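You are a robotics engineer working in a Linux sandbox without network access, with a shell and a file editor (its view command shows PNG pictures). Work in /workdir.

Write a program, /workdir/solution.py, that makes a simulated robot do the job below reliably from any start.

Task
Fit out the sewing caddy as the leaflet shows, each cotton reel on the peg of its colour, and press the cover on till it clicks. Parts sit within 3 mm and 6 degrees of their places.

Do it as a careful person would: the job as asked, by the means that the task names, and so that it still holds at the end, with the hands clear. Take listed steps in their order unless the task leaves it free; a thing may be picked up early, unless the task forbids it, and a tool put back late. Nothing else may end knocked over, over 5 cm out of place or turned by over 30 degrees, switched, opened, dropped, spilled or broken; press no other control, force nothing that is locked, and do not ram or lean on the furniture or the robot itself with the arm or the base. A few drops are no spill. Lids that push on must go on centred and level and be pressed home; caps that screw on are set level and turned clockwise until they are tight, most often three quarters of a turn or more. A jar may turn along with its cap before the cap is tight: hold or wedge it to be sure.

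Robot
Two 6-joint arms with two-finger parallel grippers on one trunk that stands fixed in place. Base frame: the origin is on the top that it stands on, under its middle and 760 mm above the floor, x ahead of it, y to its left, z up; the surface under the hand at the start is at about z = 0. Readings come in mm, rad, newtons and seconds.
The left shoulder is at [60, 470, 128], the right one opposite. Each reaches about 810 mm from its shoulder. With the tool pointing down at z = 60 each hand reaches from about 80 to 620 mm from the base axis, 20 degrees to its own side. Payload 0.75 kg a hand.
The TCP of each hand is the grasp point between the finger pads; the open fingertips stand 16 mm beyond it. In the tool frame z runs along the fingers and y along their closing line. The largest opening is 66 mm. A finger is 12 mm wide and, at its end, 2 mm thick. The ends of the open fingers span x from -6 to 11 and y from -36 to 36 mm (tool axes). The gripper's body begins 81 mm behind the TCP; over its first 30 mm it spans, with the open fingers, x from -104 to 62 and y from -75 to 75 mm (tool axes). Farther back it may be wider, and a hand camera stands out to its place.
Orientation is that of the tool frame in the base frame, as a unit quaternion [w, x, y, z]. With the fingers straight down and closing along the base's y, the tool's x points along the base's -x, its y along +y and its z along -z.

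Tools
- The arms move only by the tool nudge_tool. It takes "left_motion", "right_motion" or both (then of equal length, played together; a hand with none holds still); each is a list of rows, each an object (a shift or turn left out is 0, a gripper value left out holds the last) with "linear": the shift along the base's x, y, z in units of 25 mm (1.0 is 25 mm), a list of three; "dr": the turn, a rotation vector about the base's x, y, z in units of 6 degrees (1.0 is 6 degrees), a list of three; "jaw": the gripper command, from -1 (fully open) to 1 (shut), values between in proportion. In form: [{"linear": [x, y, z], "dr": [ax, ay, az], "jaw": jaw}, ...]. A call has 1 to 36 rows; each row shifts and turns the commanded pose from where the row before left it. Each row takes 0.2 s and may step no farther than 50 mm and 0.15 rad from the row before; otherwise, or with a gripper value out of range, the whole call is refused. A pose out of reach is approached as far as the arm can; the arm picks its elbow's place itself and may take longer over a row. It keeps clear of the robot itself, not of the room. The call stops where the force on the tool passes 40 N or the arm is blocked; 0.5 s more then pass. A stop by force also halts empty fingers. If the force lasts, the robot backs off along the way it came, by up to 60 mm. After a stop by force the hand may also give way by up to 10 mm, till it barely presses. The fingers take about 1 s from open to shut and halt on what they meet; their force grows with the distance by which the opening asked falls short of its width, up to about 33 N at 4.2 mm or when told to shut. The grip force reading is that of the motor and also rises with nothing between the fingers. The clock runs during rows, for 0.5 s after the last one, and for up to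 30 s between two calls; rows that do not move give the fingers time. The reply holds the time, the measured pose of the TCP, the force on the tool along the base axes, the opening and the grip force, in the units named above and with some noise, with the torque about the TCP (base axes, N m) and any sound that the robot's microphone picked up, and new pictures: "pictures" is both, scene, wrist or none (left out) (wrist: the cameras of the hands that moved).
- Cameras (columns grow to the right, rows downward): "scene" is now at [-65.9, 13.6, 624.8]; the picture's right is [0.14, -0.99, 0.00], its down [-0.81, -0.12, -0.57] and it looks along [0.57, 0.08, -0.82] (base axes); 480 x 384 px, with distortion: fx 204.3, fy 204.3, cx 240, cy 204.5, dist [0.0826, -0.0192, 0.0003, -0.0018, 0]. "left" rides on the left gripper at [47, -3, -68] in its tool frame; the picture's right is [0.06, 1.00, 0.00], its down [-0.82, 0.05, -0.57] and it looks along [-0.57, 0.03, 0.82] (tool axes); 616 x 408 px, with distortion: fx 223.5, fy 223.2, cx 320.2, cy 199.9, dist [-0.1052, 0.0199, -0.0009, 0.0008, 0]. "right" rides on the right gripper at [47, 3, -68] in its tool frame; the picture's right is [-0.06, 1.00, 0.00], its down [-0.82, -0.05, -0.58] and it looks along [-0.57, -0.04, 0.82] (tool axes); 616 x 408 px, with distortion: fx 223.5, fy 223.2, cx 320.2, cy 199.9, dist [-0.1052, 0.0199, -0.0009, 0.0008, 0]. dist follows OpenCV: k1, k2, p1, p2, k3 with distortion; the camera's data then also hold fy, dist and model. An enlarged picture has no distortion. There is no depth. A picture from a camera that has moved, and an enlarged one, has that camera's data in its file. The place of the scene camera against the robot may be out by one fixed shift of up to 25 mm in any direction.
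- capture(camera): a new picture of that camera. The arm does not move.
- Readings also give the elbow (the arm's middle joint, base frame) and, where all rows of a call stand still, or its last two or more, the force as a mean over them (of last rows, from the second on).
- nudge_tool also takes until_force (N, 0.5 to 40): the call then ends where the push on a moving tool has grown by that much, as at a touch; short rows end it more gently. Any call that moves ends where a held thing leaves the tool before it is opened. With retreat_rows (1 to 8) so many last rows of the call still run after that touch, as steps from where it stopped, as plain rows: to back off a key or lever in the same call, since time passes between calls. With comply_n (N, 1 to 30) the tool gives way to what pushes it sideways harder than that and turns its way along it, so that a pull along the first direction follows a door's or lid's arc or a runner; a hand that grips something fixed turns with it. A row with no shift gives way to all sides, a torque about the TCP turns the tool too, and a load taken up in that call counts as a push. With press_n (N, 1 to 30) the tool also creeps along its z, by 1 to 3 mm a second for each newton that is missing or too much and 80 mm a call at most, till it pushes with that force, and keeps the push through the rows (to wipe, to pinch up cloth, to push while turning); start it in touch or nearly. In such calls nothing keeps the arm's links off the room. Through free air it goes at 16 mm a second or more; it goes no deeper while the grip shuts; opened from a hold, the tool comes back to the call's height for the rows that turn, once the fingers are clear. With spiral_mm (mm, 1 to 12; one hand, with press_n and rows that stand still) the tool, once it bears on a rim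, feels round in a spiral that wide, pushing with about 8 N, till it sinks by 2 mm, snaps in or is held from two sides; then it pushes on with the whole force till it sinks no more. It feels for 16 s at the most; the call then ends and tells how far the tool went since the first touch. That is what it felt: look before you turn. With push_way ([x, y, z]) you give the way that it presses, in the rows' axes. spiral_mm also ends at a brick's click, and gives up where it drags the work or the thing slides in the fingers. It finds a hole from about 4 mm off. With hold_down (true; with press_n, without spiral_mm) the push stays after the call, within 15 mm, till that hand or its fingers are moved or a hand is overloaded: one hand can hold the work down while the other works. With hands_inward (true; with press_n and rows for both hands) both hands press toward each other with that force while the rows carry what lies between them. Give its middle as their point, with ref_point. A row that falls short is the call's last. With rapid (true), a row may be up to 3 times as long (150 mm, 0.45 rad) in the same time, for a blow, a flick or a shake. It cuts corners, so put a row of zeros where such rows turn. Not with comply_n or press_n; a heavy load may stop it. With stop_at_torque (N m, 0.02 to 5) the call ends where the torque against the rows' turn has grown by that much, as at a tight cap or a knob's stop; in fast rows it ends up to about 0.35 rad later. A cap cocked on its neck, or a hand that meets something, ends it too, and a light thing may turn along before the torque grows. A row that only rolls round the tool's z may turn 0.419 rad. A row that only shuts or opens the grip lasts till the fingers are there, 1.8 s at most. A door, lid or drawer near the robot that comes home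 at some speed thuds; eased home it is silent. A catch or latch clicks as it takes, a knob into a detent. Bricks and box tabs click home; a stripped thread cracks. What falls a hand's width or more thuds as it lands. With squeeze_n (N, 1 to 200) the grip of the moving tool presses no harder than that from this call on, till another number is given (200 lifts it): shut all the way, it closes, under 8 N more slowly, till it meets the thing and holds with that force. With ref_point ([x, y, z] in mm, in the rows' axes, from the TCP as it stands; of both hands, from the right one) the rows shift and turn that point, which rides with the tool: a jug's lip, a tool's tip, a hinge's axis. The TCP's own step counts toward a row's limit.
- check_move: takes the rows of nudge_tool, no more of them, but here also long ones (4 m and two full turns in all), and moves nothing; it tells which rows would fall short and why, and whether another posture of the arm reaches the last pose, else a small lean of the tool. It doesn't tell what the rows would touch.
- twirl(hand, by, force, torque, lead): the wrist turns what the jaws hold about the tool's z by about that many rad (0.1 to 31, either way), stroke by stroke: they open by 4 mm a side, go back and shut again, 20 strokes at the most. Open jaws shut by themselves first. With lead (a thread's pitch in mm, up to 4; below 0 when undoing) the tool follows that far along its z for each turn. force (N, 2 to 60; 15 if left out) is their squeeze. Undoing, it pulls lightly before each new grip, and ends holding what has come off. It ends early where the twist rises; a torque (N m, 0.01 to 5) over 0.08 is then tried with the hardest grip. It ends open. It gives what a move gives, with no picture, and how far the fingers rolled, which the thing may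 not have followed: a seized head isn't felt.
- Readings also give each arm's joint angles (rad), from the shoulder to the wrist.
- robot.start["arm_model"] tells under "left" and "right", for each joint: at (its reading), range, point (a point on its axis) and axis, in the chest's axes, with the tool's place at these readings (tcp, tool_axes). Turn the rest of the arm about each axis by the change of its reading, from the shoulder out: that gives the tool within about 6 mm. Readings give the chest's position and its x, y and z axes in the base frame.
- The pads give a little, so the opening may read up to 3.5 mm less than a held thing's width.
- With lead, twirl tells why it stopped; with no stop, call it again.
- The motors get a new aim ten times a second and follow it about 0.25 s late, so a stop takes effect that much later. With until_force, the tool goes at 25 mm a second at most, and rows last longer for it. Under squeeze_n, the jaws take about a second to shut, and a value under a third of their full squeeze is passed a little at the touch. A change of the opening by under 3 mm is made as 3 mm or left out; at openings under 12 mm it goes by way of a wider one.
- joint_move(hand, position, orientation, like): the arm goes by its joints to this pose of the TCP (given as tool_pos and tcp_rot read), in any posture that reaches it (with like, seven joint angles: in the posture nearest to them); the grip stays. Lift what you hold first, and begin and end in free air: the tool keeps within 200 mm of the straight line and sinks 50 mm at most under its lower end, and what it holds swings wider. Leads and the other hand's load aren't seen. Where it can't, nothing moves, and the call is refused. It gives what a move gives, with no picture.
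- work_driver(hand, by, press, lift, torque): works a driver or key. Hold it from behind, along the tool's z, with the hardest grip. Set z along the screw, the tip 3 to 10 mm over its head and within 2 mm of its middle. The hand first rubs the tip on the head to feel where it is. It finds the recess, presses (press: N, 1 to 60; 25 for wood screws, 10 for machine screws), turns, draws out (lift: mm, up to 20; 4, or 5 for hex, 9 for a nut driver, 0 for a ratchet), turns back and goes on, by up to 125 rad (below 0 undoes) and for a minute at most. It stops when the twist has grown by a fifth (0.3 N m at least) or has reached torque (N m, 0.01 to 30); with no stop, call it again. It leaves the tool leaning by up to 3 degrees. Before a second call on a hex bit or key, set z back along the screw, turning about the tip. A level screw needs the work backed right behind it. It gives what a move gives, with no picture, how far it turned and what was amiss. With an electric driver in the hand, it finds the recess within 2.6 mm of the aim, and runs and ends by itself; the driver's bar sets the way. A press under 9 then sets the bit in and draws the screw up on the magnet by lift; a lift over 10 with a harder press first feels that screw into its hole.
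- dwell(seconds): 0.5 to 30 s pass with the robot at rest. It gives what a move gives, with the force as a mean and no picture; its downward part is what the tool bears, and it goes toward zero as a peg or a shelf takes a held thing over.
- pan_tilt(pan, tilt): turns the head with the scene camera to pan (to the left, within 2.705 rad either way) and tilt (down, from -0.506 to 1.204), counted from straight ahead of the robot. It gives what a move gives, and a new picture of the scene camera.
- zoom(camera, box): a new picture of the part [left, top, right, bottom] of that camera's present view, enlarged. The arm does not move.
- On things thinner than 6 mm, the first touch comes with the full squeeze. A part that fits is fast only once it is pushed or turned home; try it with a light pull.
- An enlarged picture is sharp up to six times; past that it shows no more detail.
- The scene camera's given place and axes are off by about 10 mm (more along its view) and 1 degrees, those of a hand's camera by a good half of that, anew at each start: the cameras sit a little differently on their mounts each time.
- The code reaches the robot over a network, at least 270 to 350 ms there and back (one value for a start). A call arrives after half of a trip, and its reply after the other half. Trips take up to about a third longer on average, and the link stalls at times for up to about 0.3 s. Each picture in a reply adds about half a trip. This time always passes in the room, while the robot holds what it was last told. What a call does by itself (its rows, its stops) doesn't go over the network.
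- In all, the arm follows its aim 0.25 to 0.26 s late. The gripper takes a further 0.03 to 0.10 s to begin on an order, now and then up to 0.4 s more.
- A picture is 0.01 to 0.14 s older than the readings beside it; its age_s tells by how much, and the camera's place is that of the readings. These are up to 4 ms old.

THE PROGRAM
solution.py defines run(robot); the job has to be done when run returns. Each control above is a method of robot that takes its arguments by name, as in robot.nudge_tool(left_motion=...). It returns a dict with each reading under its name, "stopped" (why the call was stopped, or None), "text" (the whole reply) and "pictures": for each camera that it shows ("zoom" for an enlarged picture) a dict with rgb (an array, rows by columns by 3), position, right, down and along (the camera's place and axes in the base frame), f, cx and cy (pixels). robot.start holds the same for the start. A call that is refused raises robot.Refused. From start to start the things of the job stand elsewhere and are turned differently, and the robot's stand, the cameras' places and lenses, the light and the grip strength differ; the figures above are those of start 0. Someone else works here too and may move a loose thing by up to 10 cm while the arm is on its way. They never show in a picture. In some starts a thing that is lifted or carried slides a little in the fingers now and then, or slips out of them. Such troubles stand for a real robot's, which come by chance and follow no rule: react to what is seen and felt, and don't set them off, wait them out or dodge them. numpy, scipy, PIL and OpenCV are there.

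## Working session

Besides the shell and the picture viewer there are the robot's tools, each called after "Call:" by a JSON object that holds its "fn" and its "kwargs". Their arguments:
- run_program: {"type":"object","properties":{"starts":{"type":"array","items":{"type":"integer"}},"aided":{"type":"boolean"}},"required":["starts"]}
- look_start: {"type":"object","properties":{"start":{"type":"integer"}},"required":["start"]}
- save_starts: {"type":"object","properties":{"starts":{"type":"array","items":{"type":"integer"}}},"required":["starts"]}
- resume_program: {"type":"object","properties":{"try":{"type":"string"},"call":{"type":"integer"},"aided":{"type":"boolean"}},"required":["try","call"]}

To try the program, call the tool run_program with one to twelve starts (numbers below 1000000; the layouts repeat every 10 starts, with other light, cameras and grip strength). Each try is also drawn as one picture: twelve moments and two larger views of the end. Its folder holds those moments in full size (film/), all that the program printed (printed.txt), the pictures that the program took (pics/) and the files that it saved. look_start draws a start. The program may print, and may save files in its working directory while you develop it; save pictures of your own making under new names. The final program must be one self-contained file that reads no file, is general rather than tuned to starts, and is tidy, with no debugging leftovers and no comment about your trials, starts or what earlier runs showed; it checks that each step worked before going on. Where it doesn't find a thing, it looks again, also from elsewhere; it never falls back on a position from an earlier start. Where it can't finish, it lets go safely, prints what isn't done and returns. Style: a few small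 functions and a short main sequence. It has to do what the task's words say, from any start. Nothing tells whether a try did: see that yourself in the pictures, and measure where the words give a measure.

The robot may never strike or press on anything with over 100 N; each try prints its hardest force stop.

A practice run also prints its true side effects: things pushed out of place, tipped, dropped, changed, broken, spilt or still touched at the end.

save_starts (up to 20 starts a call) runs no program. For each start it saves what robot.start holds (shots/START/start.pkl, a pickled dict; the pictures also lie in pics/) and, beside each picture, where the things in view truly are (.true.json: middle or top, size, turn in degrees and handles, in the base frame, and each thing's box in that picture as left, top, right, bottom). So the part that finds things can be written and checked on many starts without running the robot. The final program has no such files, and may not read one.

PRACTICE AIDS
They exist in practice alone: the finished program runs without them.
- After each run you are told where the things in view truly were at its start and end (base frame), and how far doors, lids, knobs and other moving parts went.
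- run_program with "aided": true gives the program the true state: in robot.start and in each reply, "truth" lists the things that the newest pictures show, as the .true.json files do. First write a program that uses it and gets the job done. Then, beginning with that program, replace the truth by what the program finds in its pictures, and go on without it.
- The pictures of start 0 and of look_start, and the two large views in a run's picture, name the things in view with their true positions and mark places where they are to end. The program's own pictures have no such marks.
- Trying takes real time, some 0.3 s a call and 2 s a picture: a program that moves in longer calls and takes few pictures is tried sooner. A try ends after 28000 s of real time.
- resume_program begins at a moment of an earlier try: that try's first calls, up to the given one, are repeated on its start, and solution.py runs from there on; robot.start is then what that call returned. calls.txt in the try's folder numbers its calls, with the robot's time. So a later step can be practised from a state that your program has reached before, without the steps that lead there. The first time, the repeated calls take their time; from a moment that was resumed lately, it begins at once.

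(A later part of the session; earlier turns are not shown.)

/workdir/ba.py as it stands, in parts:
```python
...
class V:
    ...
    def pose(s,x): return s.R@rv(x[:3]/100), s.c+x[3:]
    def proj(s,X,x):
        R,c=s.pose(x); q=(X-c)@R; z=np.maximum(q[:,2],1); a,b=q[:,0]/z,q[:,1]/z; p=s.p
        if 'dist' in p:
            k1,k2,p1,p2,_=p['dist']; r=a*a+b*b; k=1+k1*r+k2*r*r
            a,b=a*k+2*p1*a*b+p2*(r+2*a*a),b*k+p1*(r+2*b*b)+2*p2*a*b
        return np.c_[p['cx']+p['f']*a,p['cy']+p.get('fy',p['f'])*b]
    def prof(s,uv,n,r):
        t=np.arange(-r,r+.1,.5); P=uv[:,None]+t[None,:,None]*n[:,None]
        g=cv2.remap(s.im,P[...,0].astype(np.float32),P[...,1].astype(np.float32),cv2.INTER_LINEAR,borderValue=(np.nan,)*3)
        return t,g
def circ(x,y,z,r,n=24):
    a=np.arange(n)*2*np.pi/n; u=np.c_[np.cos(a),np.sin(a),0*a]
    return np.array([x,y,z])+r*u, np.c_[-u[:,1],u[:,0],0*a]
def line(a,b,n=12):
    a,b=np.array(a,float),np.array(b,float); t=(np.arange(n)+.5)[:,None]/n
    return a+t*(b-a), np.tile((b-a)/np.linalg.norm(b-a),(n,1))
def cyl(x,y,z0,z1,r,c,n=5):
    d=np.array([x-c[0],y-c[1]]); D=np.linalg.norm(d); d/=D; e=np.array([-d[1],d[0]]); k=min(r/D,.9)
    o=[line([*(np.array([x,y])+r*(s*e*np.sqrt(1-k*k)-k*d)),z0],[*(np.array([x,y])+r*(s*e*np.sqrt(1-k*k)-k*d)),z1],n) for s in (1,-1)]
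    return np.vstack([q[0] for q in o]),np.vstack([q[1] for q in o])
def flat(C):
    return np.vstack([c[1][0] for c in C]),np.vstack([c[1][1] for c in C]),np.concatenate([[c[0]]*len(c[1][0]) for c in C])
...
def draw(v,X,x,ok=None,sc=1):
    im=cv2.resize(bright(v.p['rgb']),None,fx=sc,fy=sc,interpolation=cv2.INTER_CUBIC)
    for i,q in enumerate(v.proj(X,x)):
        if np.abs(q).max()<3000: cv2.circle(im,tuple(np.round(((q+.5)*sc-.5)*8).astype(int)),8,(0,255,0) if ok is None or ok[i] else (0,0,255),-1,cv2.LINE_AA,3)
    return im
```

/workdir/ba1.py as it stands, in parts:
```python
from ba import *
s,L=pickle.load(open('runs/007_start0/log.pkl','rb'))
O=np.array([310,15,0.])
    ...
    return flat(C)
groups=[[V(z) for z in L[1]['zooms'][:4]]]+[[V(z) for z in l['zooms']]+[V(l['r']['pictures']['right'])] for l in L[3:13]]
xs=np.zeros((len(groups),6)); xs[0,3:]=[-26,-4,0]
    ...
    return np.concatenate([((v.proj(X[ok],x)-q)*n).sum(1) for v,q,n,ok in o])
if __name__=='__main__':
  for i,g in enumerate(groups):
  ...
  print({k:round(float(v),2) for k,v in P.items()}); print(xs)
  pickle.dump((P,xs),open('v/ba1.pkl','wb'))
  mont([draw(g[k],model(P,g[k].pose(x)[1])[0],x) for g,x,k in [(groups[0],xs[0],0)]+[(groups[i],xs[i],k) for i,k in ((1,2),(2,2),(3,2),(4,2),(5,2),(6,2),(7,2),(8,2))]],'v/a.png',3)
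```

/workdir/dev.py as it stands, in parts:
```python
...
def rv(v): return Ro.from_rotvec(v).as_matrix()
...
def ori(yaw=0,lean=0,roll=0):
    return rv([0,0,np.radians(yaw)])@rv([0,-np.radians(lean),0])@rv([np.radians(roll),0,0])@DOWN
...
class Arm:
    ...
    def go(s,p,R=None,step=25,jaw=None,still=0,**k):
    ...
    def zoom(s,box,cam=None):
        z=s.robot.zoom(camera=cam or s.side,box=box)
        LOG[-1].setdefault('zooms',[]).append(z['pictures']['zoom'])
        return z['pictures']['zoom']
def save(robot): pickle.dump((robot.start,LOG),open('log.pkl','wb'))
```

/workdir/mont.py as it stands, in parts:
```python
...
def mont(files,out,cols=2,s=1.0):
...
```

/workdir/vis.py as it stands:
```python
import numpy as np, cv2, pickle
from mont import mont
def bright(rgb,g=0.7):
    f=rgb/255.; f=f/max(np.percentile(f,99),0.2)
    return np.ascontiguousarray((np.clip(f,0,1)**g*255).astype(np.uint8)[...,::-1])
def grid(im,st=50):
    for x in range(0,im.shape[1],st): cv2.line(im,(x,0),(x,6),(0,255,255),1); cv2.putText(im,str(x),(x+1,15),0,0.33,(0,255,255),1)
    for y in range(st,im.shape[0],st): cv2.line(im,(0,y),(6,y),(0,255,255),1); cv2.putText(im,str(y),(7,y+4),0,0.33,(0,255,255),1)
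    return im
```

```bash
cd /workdir; cat > ba2.py <<'E'
from ba import *
COL=dict(red=(0,12,.5,2),orange=(23,8,.6,2),yellow=(50,9,.55,2),green=(129,25,.33,2),tray=(207,10,.4,2),blue=(225,9,.52,2),purple=(270,16,.38,2),pink=(337,13,.25,.58),brown=(25,10,.42,2),brass=(42,8,.55,2),pale=(0,999,-1,.25),light=(0,999,-1,.25),any=(0,999,-1,2))
def member(rgb,c):
    sh=rgb.shape[:-1]; h=cv2.cvtColor(np.nan_to_num(rgb).reshape(-1,1,3).astype(np.float32),cv2.COLOR_RGB2HSV).reshape(*sh,3)
    c=np.asarray(c); dh=abs((h[...,0]-c[...,0]+180)%360-180)
    f=lambda x:np.clip(x+.5,0,1)
    return f((c[...,1]-dh)/6)*f((h[...,1]-c[...,2])/.12)*f((c[...,3]-h[...,1])/.12)*f((h[...,2]-np.where(c[...,1]>500,45,22))/16)
# curves: tangent x view gives the outward side; sgn=+1 when colour is inside
def rect(x,y,z,hx,hy,m,n):
    return [line([x+hx,y-hy+m,z],[x+hx,y+hy-m,z],n),line([x+hx-m,y+hy,z],[x-hx+m,y+hy,z],n),line([x-hx,y+hy-m,z],[x-hx,y-hy+m,z],n),line([x-hx+m,y-hy,z],[x+hx-m,y-hy,z],n)]
def rev(c): return c[0],-c[1]
def cyl2(x,y,z0,z1,r,c,n=5):
    X,T=cyl(x,y,z0,z1,r,c,n); T[:n]*=-1; return X,T
def search2(v,X,T,N,x,r):
    uv=v.proj(X,x); t=v.proj(X+T*.1,x)-uv; t/=np.linalg.norm(t,axis=1)[:,None]+1e-9; n=np.c_[-t[:,1],t[:,0]]
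    s,g=v.prof(uv,n,r+2); g=sum(v.prof(uv+k*t,n,r+2)[1] for k in (-1.5,0,1.5))/3
    m=member(g,np.array([COL[k] for k in N])[:,None])
    G=np.linalg.norm(g[:,6:-2]-g[:,2:-6],axis=2)/(g.mean(2).mean(1)[:,None]*2+20)
    I=np.log(g.mean(2)+8)
    gate=np.where((N=='light')[:,None],m[:,:-8]*np.clip((I[:,:-8]-I[:,8:])*8,0,1),np.where((N=='any')[:,None],1,np.clip(m[:,:-8]-m[:,8:],0,1)))
    return uv,n,s[4:-4],np.nan_to_num(G),np.nan_to_num(gate)
def peaks2(uv,n,s,G,gate,sig):
    loc=(G[:,1:-1]>G[:,2:])&(G[:,1:-1]>=G[:,:-2])
    W=(G*gate)[:,1:-1]*loc*np.exp(-s[1:-1]**2/2/sig**2); k=W.argmax(1)+1; i=np.arange(len(k))
    a,b,c=G[i,k-1],G[i,k],G[i,k+1]; d=s[k]+.25*(a-c)/np.minimum(a-2*b+c,-1e-9)
    return uv+np.clip(d,-99,99)[:,None]*n, (W.max(1)>0.05)
def coarse(v,X,T,N,xs,d=4):
    keep=(N!='any')&(N!='light'); X,T,N=X[keep],T[keep],N[keep]
    names=sorted(set(N)); M=np.array([cv2.GaussianBlur(member(v.im,COL[k]).astype(np.float32),(0,0),1.5) for k in names]); idx=np.array([names.index(k) for k in N])
    sc=[]
    H,W=v.im.shape[:2]
    for x in xs:
        uv=v.proj(X,x); t=v.proj(X+T*.1,x)-uv; t/=np.linalg.norm(t,axis=1)[:,None]+1e-9; n=np.c_[-t[:,1],t[:,0]]
        ok=(uv[:,0]>d)&(uv[:,0]<W-d-1)&(uv[:,1]>d)&(uv[:,1]<H-d-1)
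        a=np.round(uv-d*n)[ok].astype(int); b=np.round(uv+d*n)[ok].astype(int)
        sc.append((M[idx[ok],a[:,1],a[:,0]]-M[idx[ok],b[:,1],b[:,0]]).sum())
    return np.array(xs)[np.argsort(sc)[::-1]]
def match(model,g,x,r,p):
    o=[]
    for v in g:
        X,T,N=model(p,v.pose(x)[1]); q,ok=peaks2(*(a:=search2(v,X,T,N,x,r)),r/1.5)
        o.append((v,q[ok],a[1][ok],ok))
    return o
def res(model,o,x,p):
    X=model(p,o[0][0].pose(x)[1])[0]
    return np.concatenate([((v.proj(X[ok],x)-q)*n).sum(1) for v,q,n,ok in o])
def gn(f,z,scale,it=3,prior=None):
    for _ in range(it):
        r=f(z); J=np.array([(f(z+1e-3*e)-r)/1e-3 for e in np.eye(len(z))]).T; w=1/(1+(r/scale)**2)
        z=z-np.linalg.solve(J.T@(J*w[:,None])+1e-3*np.eye(len(z)),J.T@(w*r))
    return z
def locate(model,P,g,x):
    v=g[-1]; X,T,N=model(P,v.c); a=np.arange(-12,12.1,2)
    C=coarse(v,X,T,N,[x+[i,j,k,0,0,0] for i in a for j in a for k in np.arange(-12,13,4)],5); best=(-1,)
    for x in C[:6]:
        for r in (12,8,5,3):
            o=match(model,[v],x,r,P); x=gn(lambda x:res(model,o,x,P),x,r/3,2)
        n=(abs(res(model,o,x,P))<1).sum()
        if n>best[0]: best=(n,x)
    return best[1]
def bundle(model,P,K,groups,xs,radii,fixpose=False):
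  for r in radii:
    os=[match(model,g,x,r,P) for g,x in zip(groups,xs)]
    for it in range(3):
        nk=len(K); H=np.eye(nk+xs.size)*.05; b=np.zeros(len(H)); al=[]
        for i,(o,x) in enumerate(zip(os,xs)):
            r0=res(model,o,x,P); al+=list(abs(r0))
            J=np.array([(res(model,o,x,{**P,k:P[k]+1e-3})-r0)/1e-3 for k in K]+[(res(model,o,x+1e-3*e,P)-r0)/1e-3*(not fixpose) for e in np.eye(6)]).T
            w=1/(1+(r0/(r/5))**2); ix=np.r_[:nk,nk+6*i:nk+6*i+6]
            H[np.ix_(ix,ix)]+=J.T@(J*w[:,None]); b[ix]+=J.T@(w*r0)
        d=-np.linalg.solve(H,b)
        for k,e in zip(K,d): P[k]+=e
        xs+=d[nk:].reshape(-1,6)
    print(r,np.median(al),len(al),flush=True)
  print({k:round(float(v),2) for k,v in P.items()})
O=np.array([312,15,0.])
P=dict(wx=-50,wy=85,wr=23.8,wro=26.4,wz=18,fz=13,fr=22.5,tx=0,tr=9.5,tz=14,sx=0,sr=9.1,sz=15,cx=0,cy=17,cro=11,cri=8,cz=28,hx=90,hy=130,hz=31,rz=23,dx=-15.3,dr=5.3,px=4.2,pr=2.9,ps=40,kx=0,kr=3.4,spr=2.7,pinx=58,pinr=2.8,postr=5.5,ry=118,rx=23,ox=0,oy=0)
def model(p,c):
    C=[]; X,Y=O[0]+p['ox'],O[1]+p['oy']
    for k,col in ((1,'red'),(0,'pink'),(-1,'yellow')):
        C+=[('any',circ(X+p['wx'],Y+k*p['wy'],p['wz'],p['wro'])),('any',circ(X+p['wx'],Y+k*p['wy'],p['wz'],p['wr'])),(col,circ(X+p['wx'],Y+k*p['wy'],p['fz'],p['fr'],40))]
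    C+=[('any',circ(X+p['tx'],Y+p['wy'],p['tz'],p['tr'])),('any',circ(X+p['sx'],Y-p['wy'],p['sz'],p['sr'])),('pale',cyl2(X+p['sx'],Y-p['wy'],20,46,p['spr'],c,10)),('pale',cyl2(X+p['tx'],Y+p['wy'],16,23,p['postr'],c))]
    for k in (1,-1):
        C+=[('brown' if k>0 else 'pale',circ(X+p['cx'],Y+k*p['cy'],p['cz'],p['cro'])),('any',circ(X+p['cx'],Y+k*p['cy'],p['cz'],p['cri']))]
    for l in rect(X,Y,p['hz'],p['hx'],p['hy'],15,30):
        m=l[0].mean(0); n=np.cross(l[1][0],[0,0,1])
        C+=[('tray' if (c-m)@n<0 else 'any',l)]
    C+=[('light',l) for l in rect(458,15,p['rz'],p['rx'],p['ry'],6,12)]
    for k,col in enumerate(('purple','blue','green','yellow','orange','red')):
        y=15+(k-2.5)*p['ps']
        C+=[(col,circ(458+p['dx'],y,p['rz'],p['dr'],16)),(col,cyl2(458+p['px'],y,26,48,p['pr'],c))]
    for y in (80,-40): C+=[('light',rev(circ(458+p['kx'],15+y,p['rz'],p['kr'],10))),('pale',cyl2(X+p['pinx'],Y+y,13,17,p['pinr'],c,3))]
    return flat(C)
if __name__=='__main__':
  s,L=pickle.load(open('runs/007_start0/log.pkl','rb'))
  groups=[[V(z) for z in L[1]['zooms'][:4]]]+[[V(z) for z in l['zooms']]+[V(l['r']['pictures']['right'])] for l in L[3:13]]
  xs=np.zeros((len(groups),6)); xs[0]=[1.26,0.69,-0.52,-26,0.28,-14.4]
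  for i,g in enumerate(groups):
    if i: xs[i]=locate(model,P,g,xs[i]); print(i,xs[i],flush=True)
  bundle(model,P,[k for k in P if k not in('ps','rz')],groups,xs,(8,6,4,3,3))
  print(xs); pickle.dump((P,xs),open('v/ba1.pkl','wb'))
  mont([draw(g[k],model(P,g[k].pose(x)[1])[0],x,match(model,[g[k]],x,2,P)[0][3]) for g,x,k in [(groups[i],xs[i],k) for i,k in ((1,2),(4,2),(5,2),(6,2),(7,2),(8,2))]],'v/a.png',3)
E
time python3 ba2.py
```

```text
1 [ -8.53  -0.62  -6.68 -10.39   4.36   6.64]
2 [ -5.01  -3.37 -10.28  -5.75   1.85   7.58]
3 [  2.68  -4.91 -10.69  -2.93   5.04  10.48]
4 [ 2.44 -5.38 -8.6  -4.82  3.19 10.13]
5 [ 3.18 -4.   -9.53 -0.02  3.91 10.22]
6 [10.67  1.65 -7.99 -2.05 14.6  13.53]
7 [  3.5    2.63 -13.49   2.7   -3.34   8.02]
8 [ -7.58   6.11  -7.36 -11.16   2.91   7.86]
9 [ -8.29   4.74  -7.93 -13.26   2.14   7.56]
10 [-7.95  5.08 -5.5  -8.61  2.88  6.74]
8 0.4844437029302481 14725
6 0.34429086173827184 14843
4 0.2794702233758886 14636
3 0.24693877826779279 14440
3 0.23403038473737525 14371
{'wx': -50.02, 'wy': 85.01, 'wr': 23.76, 'wro': 26.49, 'wz': 21.33, 'fz': 16.91, 'fr': 22.78, 'tx': 1.23, 'tr': 10.21, 'tz': 15.53, 'sx': 1.94, 'sr': 9.0, 'sz': 16.55, 'cx': -0.09, 'cy': 17.02, 'cro': 11.13, 'cri': 8.18, 'cz': 26.43, 'hx': 90.27, 'hy': 130.24, 'hz': 31.41, 'rz': 23.0, 'dx': -15.07, 'dr': 5.39, 'px': 4.29, 'pr': 2.96, 'ps': 40.0, 'kx': -0.04, 'kr': 3.49, 'spr': 2.5, 'pinx': 59.47, 'pinr': 2.64, 'postr': 4.86, 'ry': 117.84, 'rx': 23.1, 'ox': 0.44, 'oy': 0.06}
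[[ -0.86   0.61  -0.37 -13.55   1.58  -4.91]
 [ -7.29   0.14  -6.53  -7.48   2.07   6.8 ]
 [ -4.12  -2.45  -9.49  -2.85   0.82   8.82]
 [  2.79  -3.06  -9.77   1.9    4.51  11.62]
 [  2.82  -3.96  -7.78  -1.06   3.5   10.85]
 [  4.12  -3.3   -8.88   1.91   5.3   12.17]
 [  8.08   2.03  -7.78   3.71  12.47  14.05]
 [  3.43   2.8  -12.75   4.97  -2.53   8.09]
 [ -7.64   6.27  -7.07 -12.55   1.9    8.15]
 [ -7.95   4.73  -7.95 -12.82   1.97   7.75]
 [ -8.08   5.45  -5.73  -8.51   1.76   6.26]]
real	0m23.574s
user	0m34.903s
sys	0m0.367s
```

View /workdir/v/a.png

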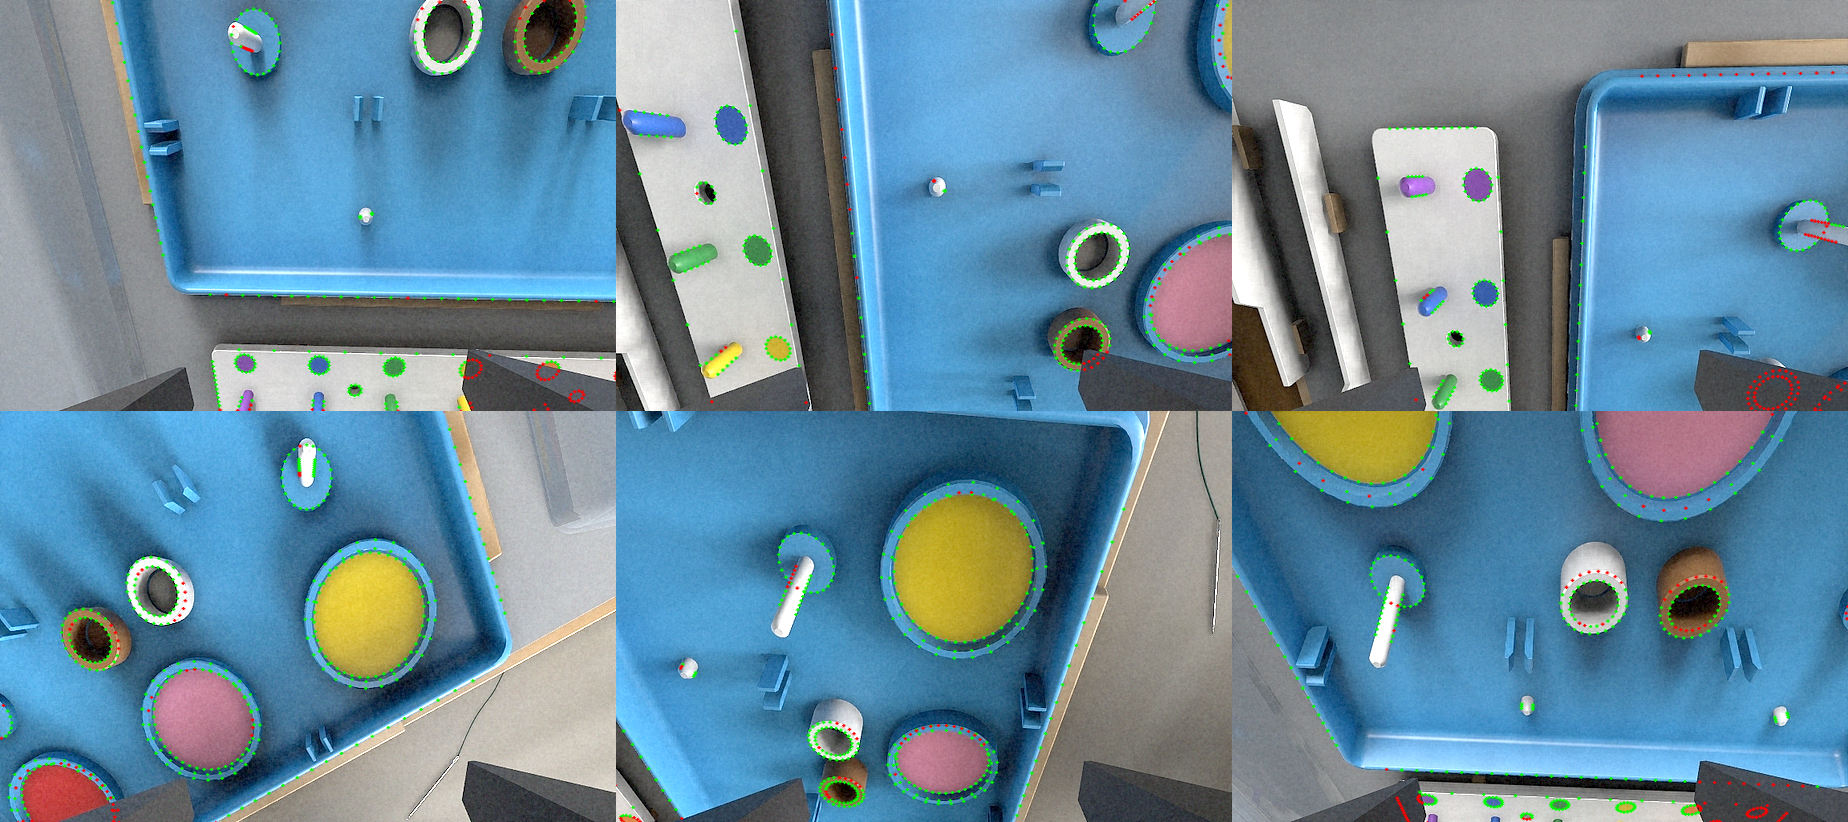

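```bash
cd /workdir; cat > rect.py <<'E'
from ba2 import *
def rectify(g,x,o,u,v,ur,vr,k=8,st=5):
    U,W=np.meshgrid(np.arange(ur[0],ur[1],np.sign(ur[1]-ur[0])/k),np.arange(vr[1],vr[0],-1/k))
    X=np.array(o,float)+U.reshape(-1,1)*u+W.reshape(-1,1)*np.array(v,float)
    out=np.zeros((*U.shape,3),np.uint8)
    for vw in sorted(g,key=lambda v:v.p['f']):
        q=vw.proj(X,x).reshape(*U.shape,2).astype(np.float32); im=bright(vw.p['rgb'])
        ok=(q[...,0]>0)&(q[...,1]>0)&(q[...,0]<im.shape[1]-1)&(q[...,1]<im.shape[0]-1)
        out[ok]=cv2.remap(im,q[...,0],q[...,1],cv2.INTER_CUBIC)[ok]
    ov=out.copy()
    for a in range(int(np.ceil(min(ur)/st))*st,int(max(ur)),st):
        p=int(abs(a-ur[0])*k); cv2.line(ov,(p,0),(p,9999),(0,255,255),1)
        if a%(2*st)==0: cv2.putText(out,str(a),(p+1,10),0,.35,(0,0,255),1)
    for a in range(int(np.ceil(vr[0]/st))*st,int(vr[1]),st):
        p=int((vr[1]-a)*k); cv2.line(ov,(0,p),(9999,p),(0,255,255),1)
        if a%(2*st)==0: cv2.putText(out,str(a),(0,p-1),0,.35,(0,0,255),1)
    return cv2.addWeighted(out,.8,ov,.2,0)
def load():
    s,L=pickle.load(open('runs/007_start0/log.pkl','rb'))
    groups=[[V(z) for z in L[1]['zooms']]]+[[V(z) for z in l['zooms']]+[V(l['r']['pictures']['right'])] for l in L[3:13]]
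    P,xs=pickle.load(open('v/ba1.pkl','rb')); return L,groups,P,xs
E
python3 - <<'E'
from rect import *
L,G,P,xs=load(); O=np.array([312.3,15,0]); ex,ey,ez=np.eye(3)
r=lambda i,*a,**k:rectify(G[i],xs[i],*a,**k)
mont([r(0,[508.5,15,0],ey,ez,(140,64),(5,55)), r(0,[508.5,15,0],ey,ez,(38,-38),(5,55)), r(0,[538.5,90,0],ey,ez,(66,-10),(5,55)),
 r(8,O+[19,0,0],ey,ez,(-20,-96),(5,55)), r(1,O+[0,0,26],ey,ex,(-20,-60),(0,27),k=15), r(1,O+[0,0,30],ey,ex,(-100,-140),(17,44),k=15),
 r(7,O+[0,-124,0],ex,ez,(5,55),(5,40),k=12), r(7,O+[0,-39,0],ex,ez,(-5,45),(5,40),k=12), r(7,O+[0,-40,0],ex,ez,(35,85),(5,40),k=12)],'v/a.png',3)
E
```

```text
(no output)
```

View /workdir/v/a.png

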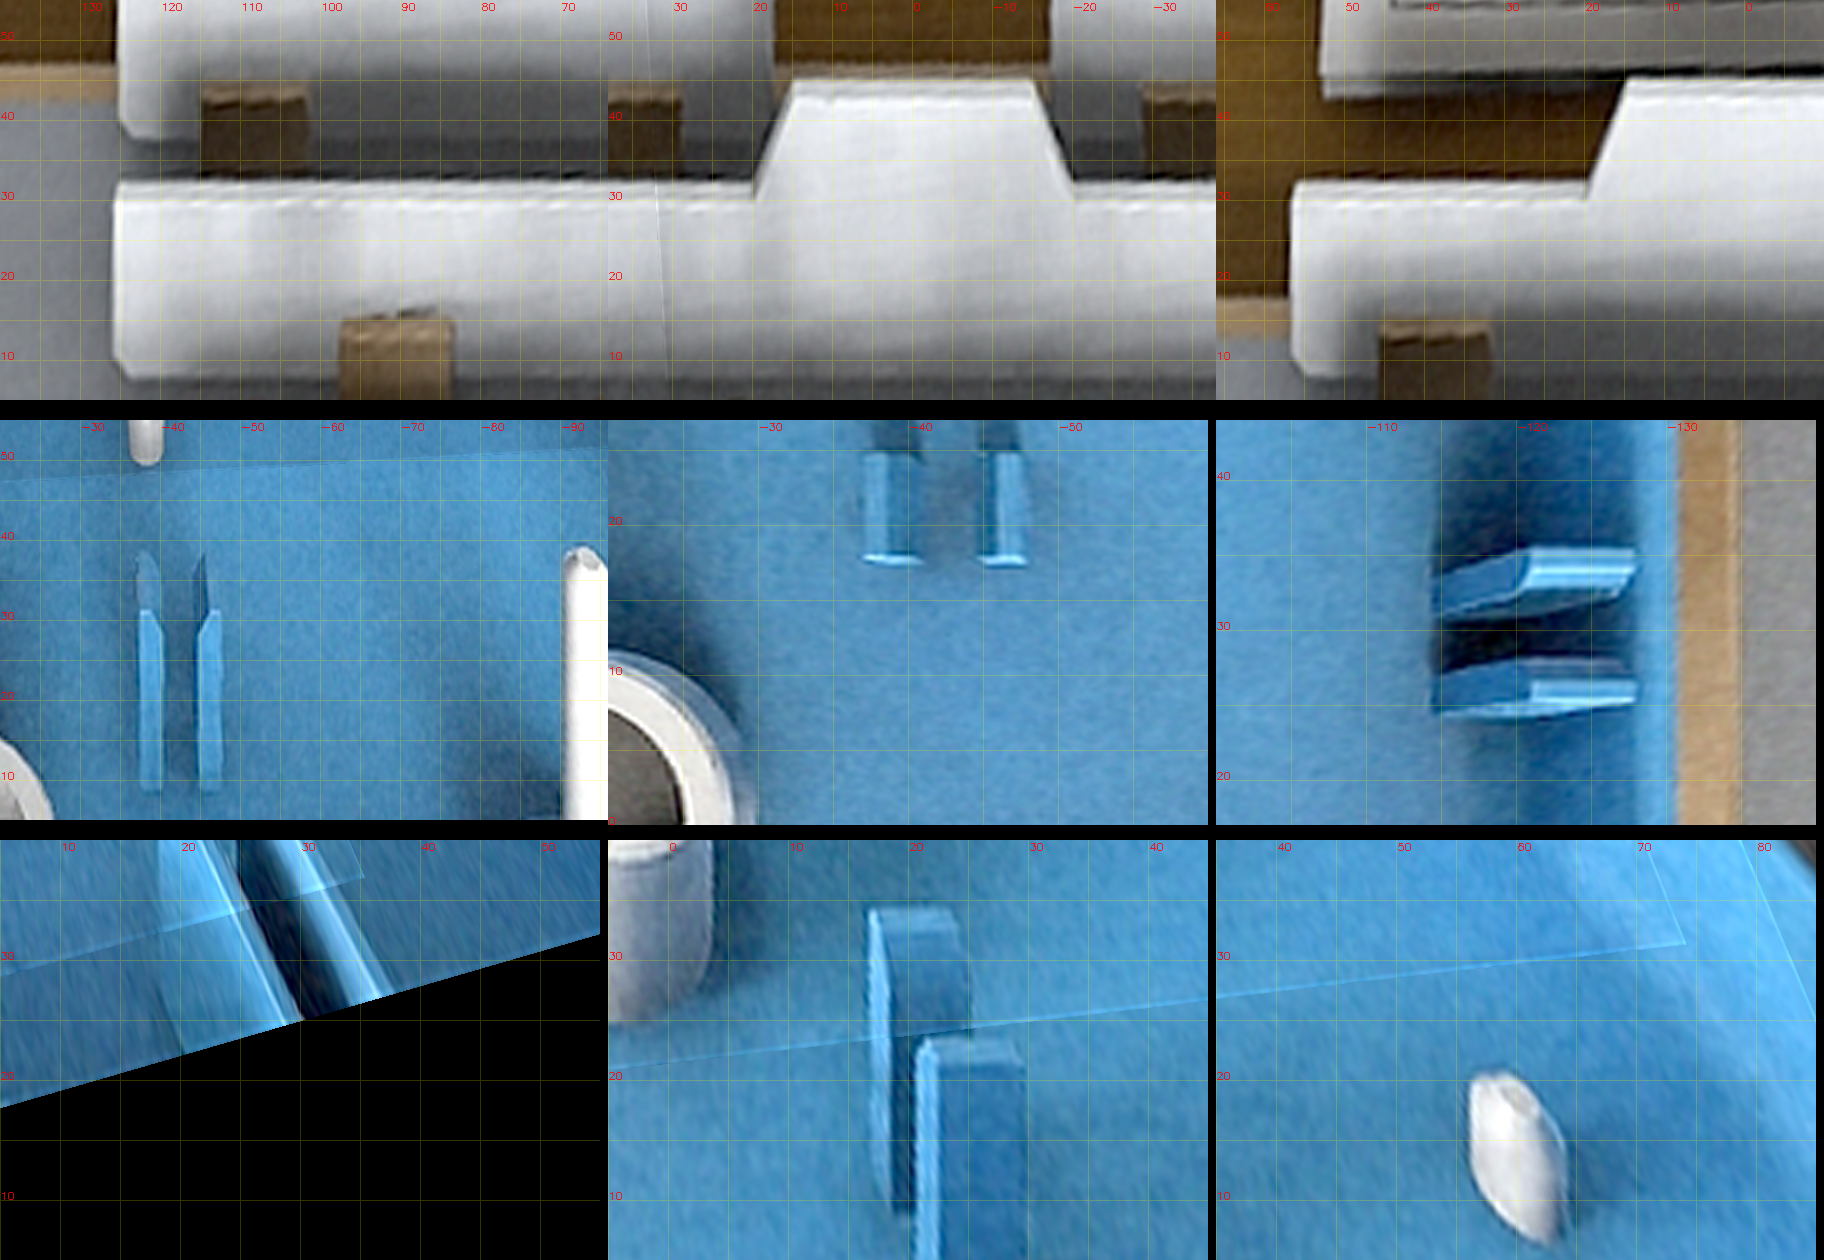

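```bash
cd /workdir; python3 - <<'E'
from rect import *
L,G,P,xs=load()
mont([bright(l['r']['pictures']['right']['rgb']) for l in L[12:13]+L[14:19]],'v/a.png',3)
E
```

```text
(no output)
```

View /workdir/v/a.png

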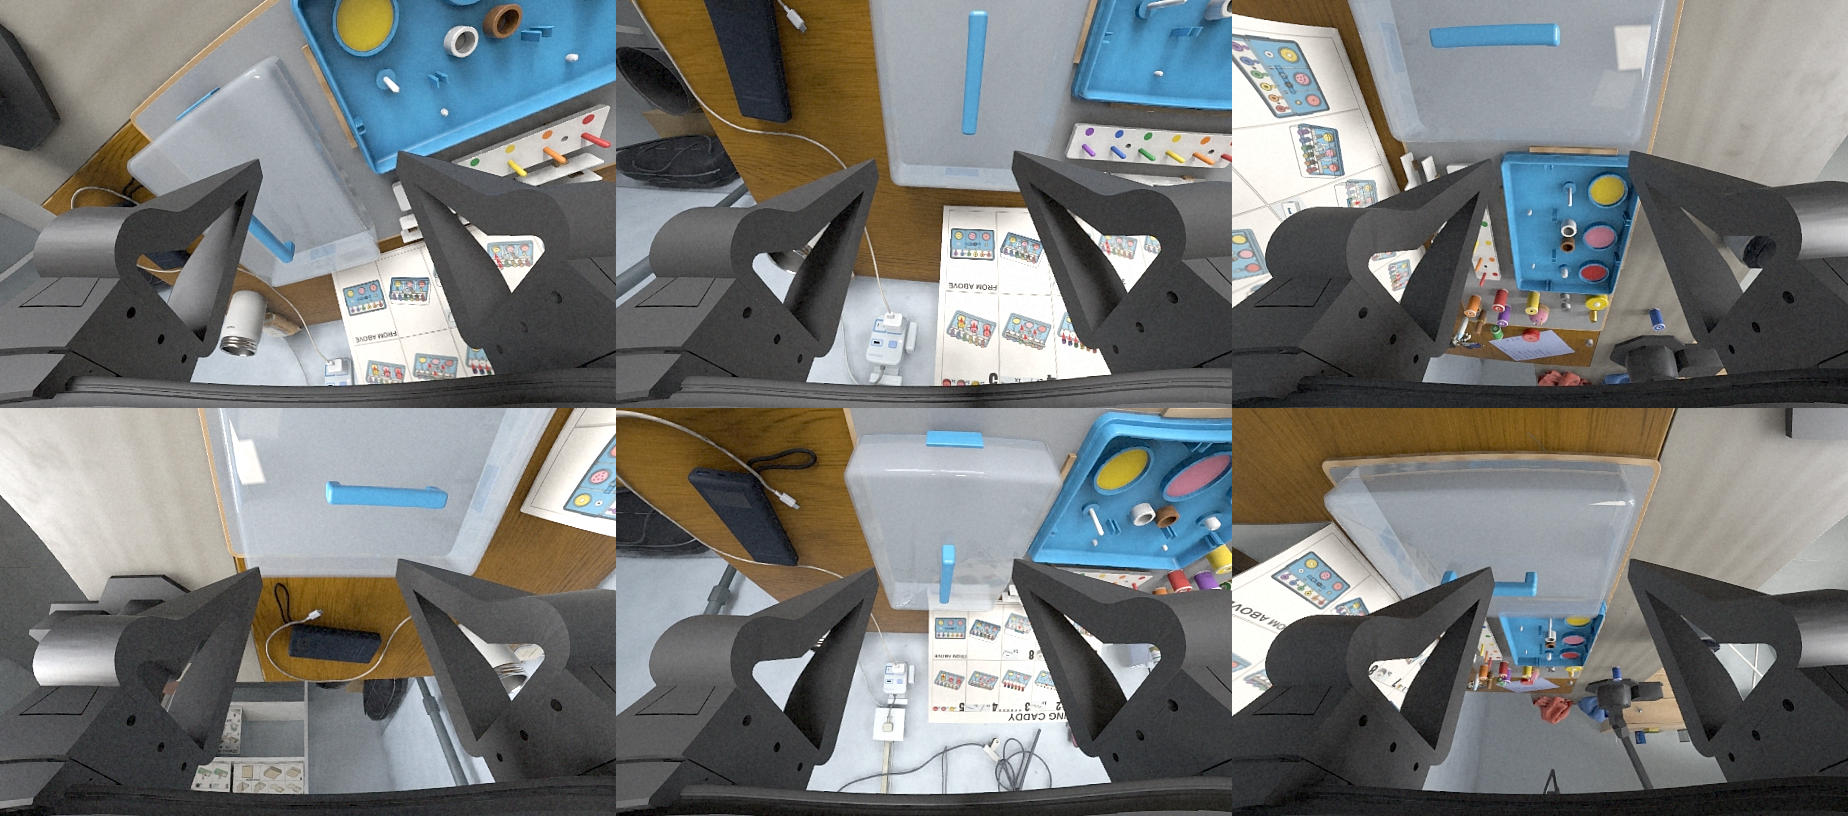

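```bash
cd /workdir; cat > ba3.py <<'E'
from rect import *
L,G,P,xs=load()
G2=[[V(z) for z in l['zooms']]+[V(l['r']['pictures']['right'])] for l in (L[14],L[15],L[17],L[18])]
x2=[]
for g in G2:
    x=locate(model,P,g,np.array([0,0,-6,0,0,8.]))
    for r in (5,3): o=match(model,g,x,r,P); x=gn(lambda x:res(model,o,x,P),x,r/4)
    x2.append(x); print(x,np.median(abs(res(model,o,x,P))),len(res(model,o,x,P)))
pickle.dump(x2,open('v/ba3.pkl','wb'))
def tri(obs):
    return least_squares(lambda X:np.concatenate([v.proj(X[None],x)[0]-q for v,x,q in obs]),[350,-230,100.])
for n,obs in dict(near=[(G2[0][-1],x2[0],(977-616,11)),(G2[1][-1],x2[1],(1560-1232,35)),(G[0][4],xs[0],((985-624)/1.3,(797-499)/1.3))],far=[(G2[0][-1],x2[0],(970-616,134)),(G2[1][-1],x2[1],(1430-1232,38)),(G[0][4],xs[0],((969-624)/1.3,(665-499)/1.3))],
   latch=[(G2[2][-1],x2[2],(954-616,445-408)),(G[0][4],xs[0],((963-624)/1.3,(977-499)/1.3))]).items():
    r=tri(obs); print(n,r.x,r.fun)
E
python3 ba3.py
```

```text
[-6.42 -1.31 -8.97 -5.27 -0.56  7.17] 0.25893571504928037 442
[  4.91  -1.52 -10.59   8.09   2.67  15.95] 0.49015180156015936 1346
[-7.22  6.36 -6.76 -6.02 -1.89 10.05] 0.379066893392834 819
[  8.43   4.89  -8.27  11.04 -13.97   9.72] 0.6338953059037535 1059
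near [ 330.87 -242.42   87.17] [ 0.88  0.66 -0.34  0.77  1.58  1.  ]
far [ 429.7  -242.25   91.37] [-1.79  1.67  2.44  0.96  0.32 -1.15]
latch [ 248.14 -243.32   24.38] [ 0.03  0.88 -0.05  0.83]
```

```bash
cd /workdir; cat > ba4.py <<'E'
from rect import *
import ba2
L,G,P,xs=load()
G=G+[[V(z) for z in l['zooms']]+[V(l['r']['pictures']['right'])] for l in (L[14],L[15],L[17],L[18])]
xs=np.vstack([xs,pickle.load(open('v/ba3.pkl','rb'))])
def box(lo,hi,c,col,n=(20,20,4),only=None,m=1.5):
    C=[]
    lo,hi=np.array(lo,float),np.array(hi,float)
    for ax in range(3):
        i,j=(ax+1)%3,(ax+2)%3
        for si in (0,1):
            for sj in (0,1):
                a=np.zeros(3); a[i]=(lo,hi)[si][i]; a[j]=(lo,hi)[sj][j]; b=a.copy(); a[ax]=lo[ax]+m; b[ax]=hi[ax]-m
                if only and not only(ax,si,sj): continue
                vi=(c[i]-a[i])*(2*si-1)>0; vj=(c[j]-a[j])*(2*sj-1)>0
                l=line(a,b,n[ax]); out=np.cross(l[1][0],c-a)@(a-(lo+hi)/2)>0
                C.append((col if vi!=vj else 'none',l if out else rev(l)))
    return C
COL['none']=(0,-99,5,6)
P.update(gx=381,gy=-242,gz=90,gl=50,gw=6,gt=8,lx=134,lw=25,lz=27,lz0=11,dz=44,dz1=31,dt=1.5,kx0=17.5,kx1=24.5,ky=42.5,kw=5.3,kz=27,qx=29.5,qw=5.3,qz=30,qy=120,sy=75)
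def model2(p,c):
    X,T,N=model(p,c); C=[]; A,B=O[0]+p['ox'],O[1]+p['oy']
    C+=box([p['gx']-p['gl'],p['gy']-p['gw'],p['gz']-p['gt']],[p['gx']+p['gl'],p['gy']+p['gw'],p['gz']],c,'tray',(20,4,3),m=2)
    C+=box([p['gx']-p['lx']-2,p['gy']-p['lw'],p['lz0']],[p['gx']-p['lx'],p['gy']+p['lw'],p['lz']],c,'tray',(1,12,5),lambda ax,i,j:ax>0)
    for x,y,h in ((510,15,126),(540,15+p['sy'],57),(540,15-p['sy'],57)):
        C+=box([x-p['dt'],y-15,20],[x+p['dt'],y+15,p['dz']],c,'light',(1,8,1),lambda ax,i,j:ax==1 and i==1)
        for s in (1,-1): C+=box([x-p['dt'],min(y+s*21,y+s*h),20],[x+p['dt'],max(y+s*21,y+s*h),p['dz1']],c,'light',(1,12,1),lambda ax,i,j:ax==1 and i==1)
    for s in (1,-1):
        for t in (1,-1):
            C+=[('any',line([A+p['kx0']+1,B+s*p['ky']+t*p['kw'],p['kz']],[A+p['kx1']-1,B+s*p['ky']+t*p['kw'],p['kz']],5)),('any',line([A+p['qx']+t*p['qw'],B+s*(p['qy']+1),p['qz']],[A+p['qx']+t*p['qw'],B+s*(p['qy']+6),p['qz']],5))]
    a=flat(C); return np.vstack([X,a[0]]),np.vstack([T,a[1]]),np.r_[N,a[2]]
K=[k for k in P if k not in('ps','dz','kx0','kx1','qy')]
bundle(model2,P,K,G,xs,(12,8,6,4,3,3))
pickle.dump((P,xs),open('v/ba4.pkl','wb'))
ex,ey,ez=np.eye(3); r=lambda i,*a,**k:rectify(G[i],xs[i],*a,**k); c=np.array([P['gx'],P['gy'],0]); O2=O+[P['ox'],P['oy'],0]
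mont([r(13,c-[133,0,0],ey,ez,(100,-100),(0,100),k=3,st=10),r(12,c-[0,6,0],ex,ez,(-60,60),(50,100),k=5),r(11,c+[0,0,70],ex,ey,(-60,140),(-105,105),k=2,st=10),
  r(0,O2-[93,0,0],ey,ez,(140,90),(0,35),k=12),r(8,O2+[2,0,0],ey,ez,(-60,-110),(10,70),k=6),r(0,O2+[2,0,0],ey,ez,(110,60),(10,45),k=12)],'v/a.png',3)
E
python3 ba4.py
```

```text
12 0.4530075476229266 23899
8 0.391044849706666 23795
6 0.3451979499967434 23549
4 0.29471813351743115 23218
3 0.26651472428407535 22803
3 0.26270752930314745 22724
{'wx': -50.61, 'wy': 84.94, 'wr': 23.73, 'wro': 26.48, 'wz': 23.53, 'fz': 19.21, 'fr': 22.72, 'tx': 1.26, 'tr': 10.98, 'tz': 18.8, 'sx': 1.3, 'sr': 9.0, 'sz': 18.72, 'cx': -0.74, 'cy': 17.01, 'cro': 11.11, 'cri': 8.16, 'cz': 28.67, 'hx': 89.23, 'hy': 129.81, 'hz': 34.17, 'rz': 25.17, 'dx': -15.06, 'dr': 5.38, 'px': 4.33, 'pr': 2.96, 'ps': 40.0, 'kx': -0.05, 'kr': 3.47, 'spr': 2.49, 'pinx': 58.81, 'pinr': 2.66, 'postr': 5.43, 'ry': 117.83, 'rx': 23.1, 'ox': 1.12, 'oy': -0.03, 'gx': 379.86, 'gy': -241.99, 'gz': 92.59, 'gl': 49.52, 'gw': 6.65, 'gt': 8.29, 'lx': 133.5, 'lw': 24.81, 'lz': 33.09, 'lz0': 9.42, 'dz': 44.0, 'dz1': 31.14, 'dt': 1.72, 'kx0': 17.5, 'kx1': 24.5, 'ky': 42.53, 'kw': 3.52, 'kz': 34.6, 'qx': 29.87, 'qw': 4.31, 'qz': 34.71, 'qy': 120.0, 'sy': 81.45}
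```

View /workdir/v/a.png

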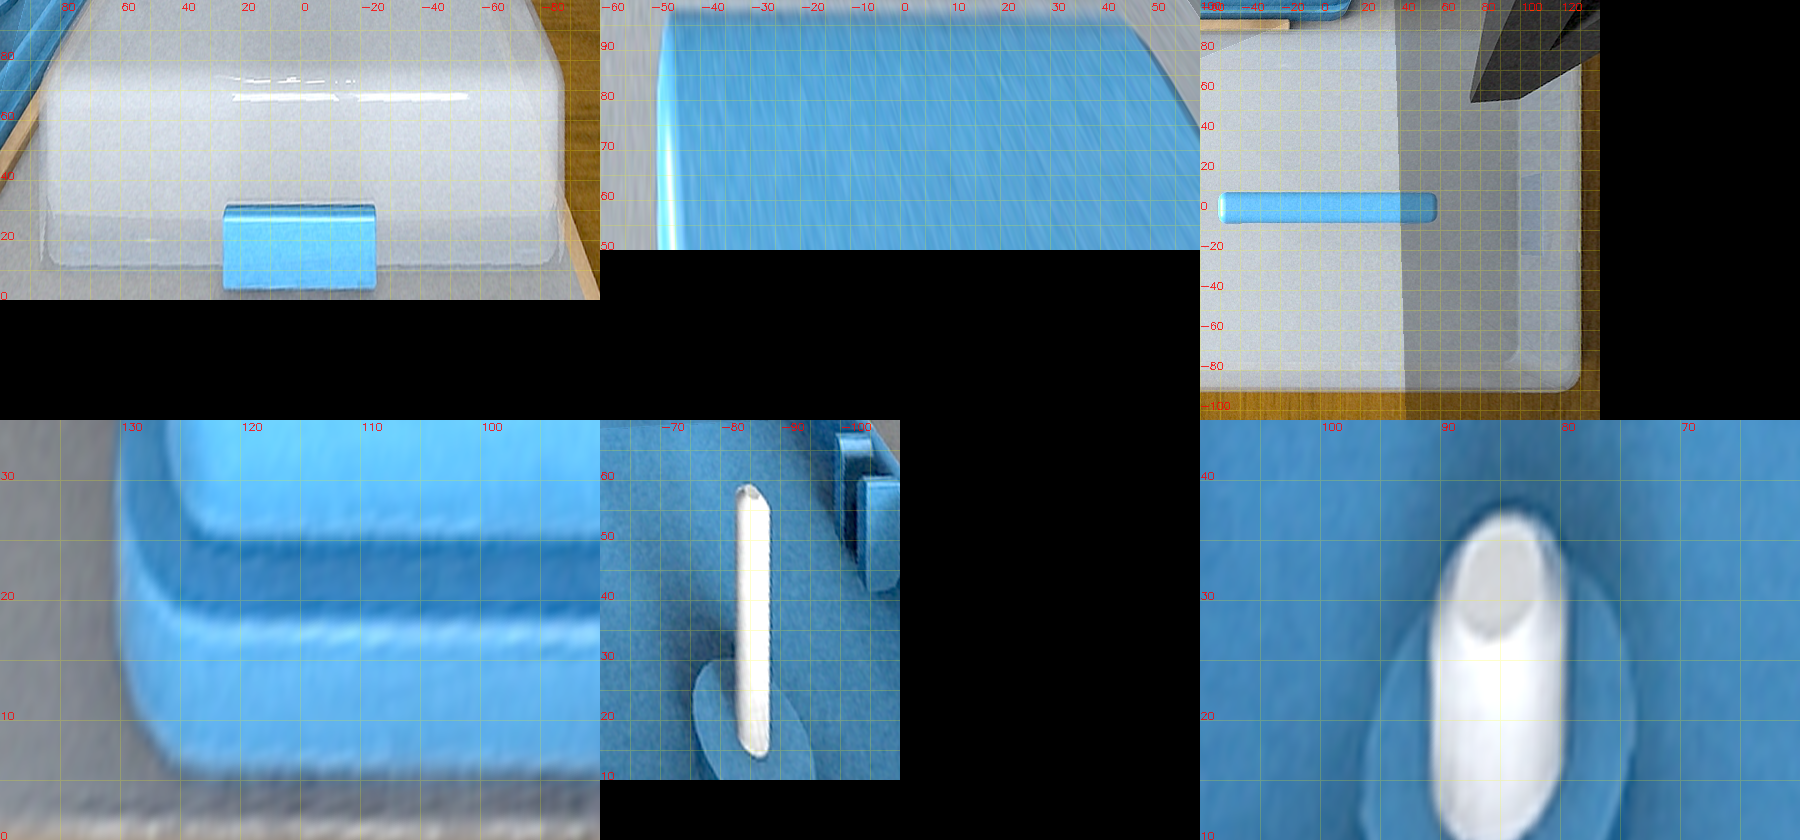

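```bash
cd /workdir
cat > solution.py <<'E'
import sys; sys.path.insert(0,'/workdir')
from dev import *
def run(robot):
    rng=np.random.default_rng(1)
    A={'left':Arm(robot,'left'),'right':Arm(robot,'right')}
    A['right'].go([300,-400,280],ori(0))
    for side,sg in (('left',1),('right',-1)):
        a=A[side]
        a.go([330,sg*60+15,200],ori(-sg*50),pictures='both',still=2)
        for j in (-0.5,0,0.5,1,-1):
            a.go(a.p,jaw=j,still=6,pictures='wrist'); a.zoom([190,110,450,330])
        for k in range(22):
            while 1:
                p=np.array([rng.uniform(250,420),15+rng.uniform(-90,200)*sg,rng.uniform(125,190)]); R=ori(-sg*rng.uniform(-10,130),rng.uniform(-10,30),rng.uniform(-5,5))
                w=p-200*R[:,2]-[60,470*sg,128]; c=p+R@[47,0,-68]; d=R@[-.3,0,1]; g=c+d*(20-c[2])/d[2]
                if np.linalg.norm(w)<585 and abs(g[0]-320)<70 and abs(g[1]-15)<110: break
            a.go(p,R,pictures='wrist',still=2)
            for m in range(2): a.go(a.p+rng.normal(0,6,3),rv(rng.normal(0,.03,3))@a.R,pictures='wrist',still=2)
        a.go([300,sg*400,280],ori(0))
    save(robot)
E
```

```text
(no output)
```

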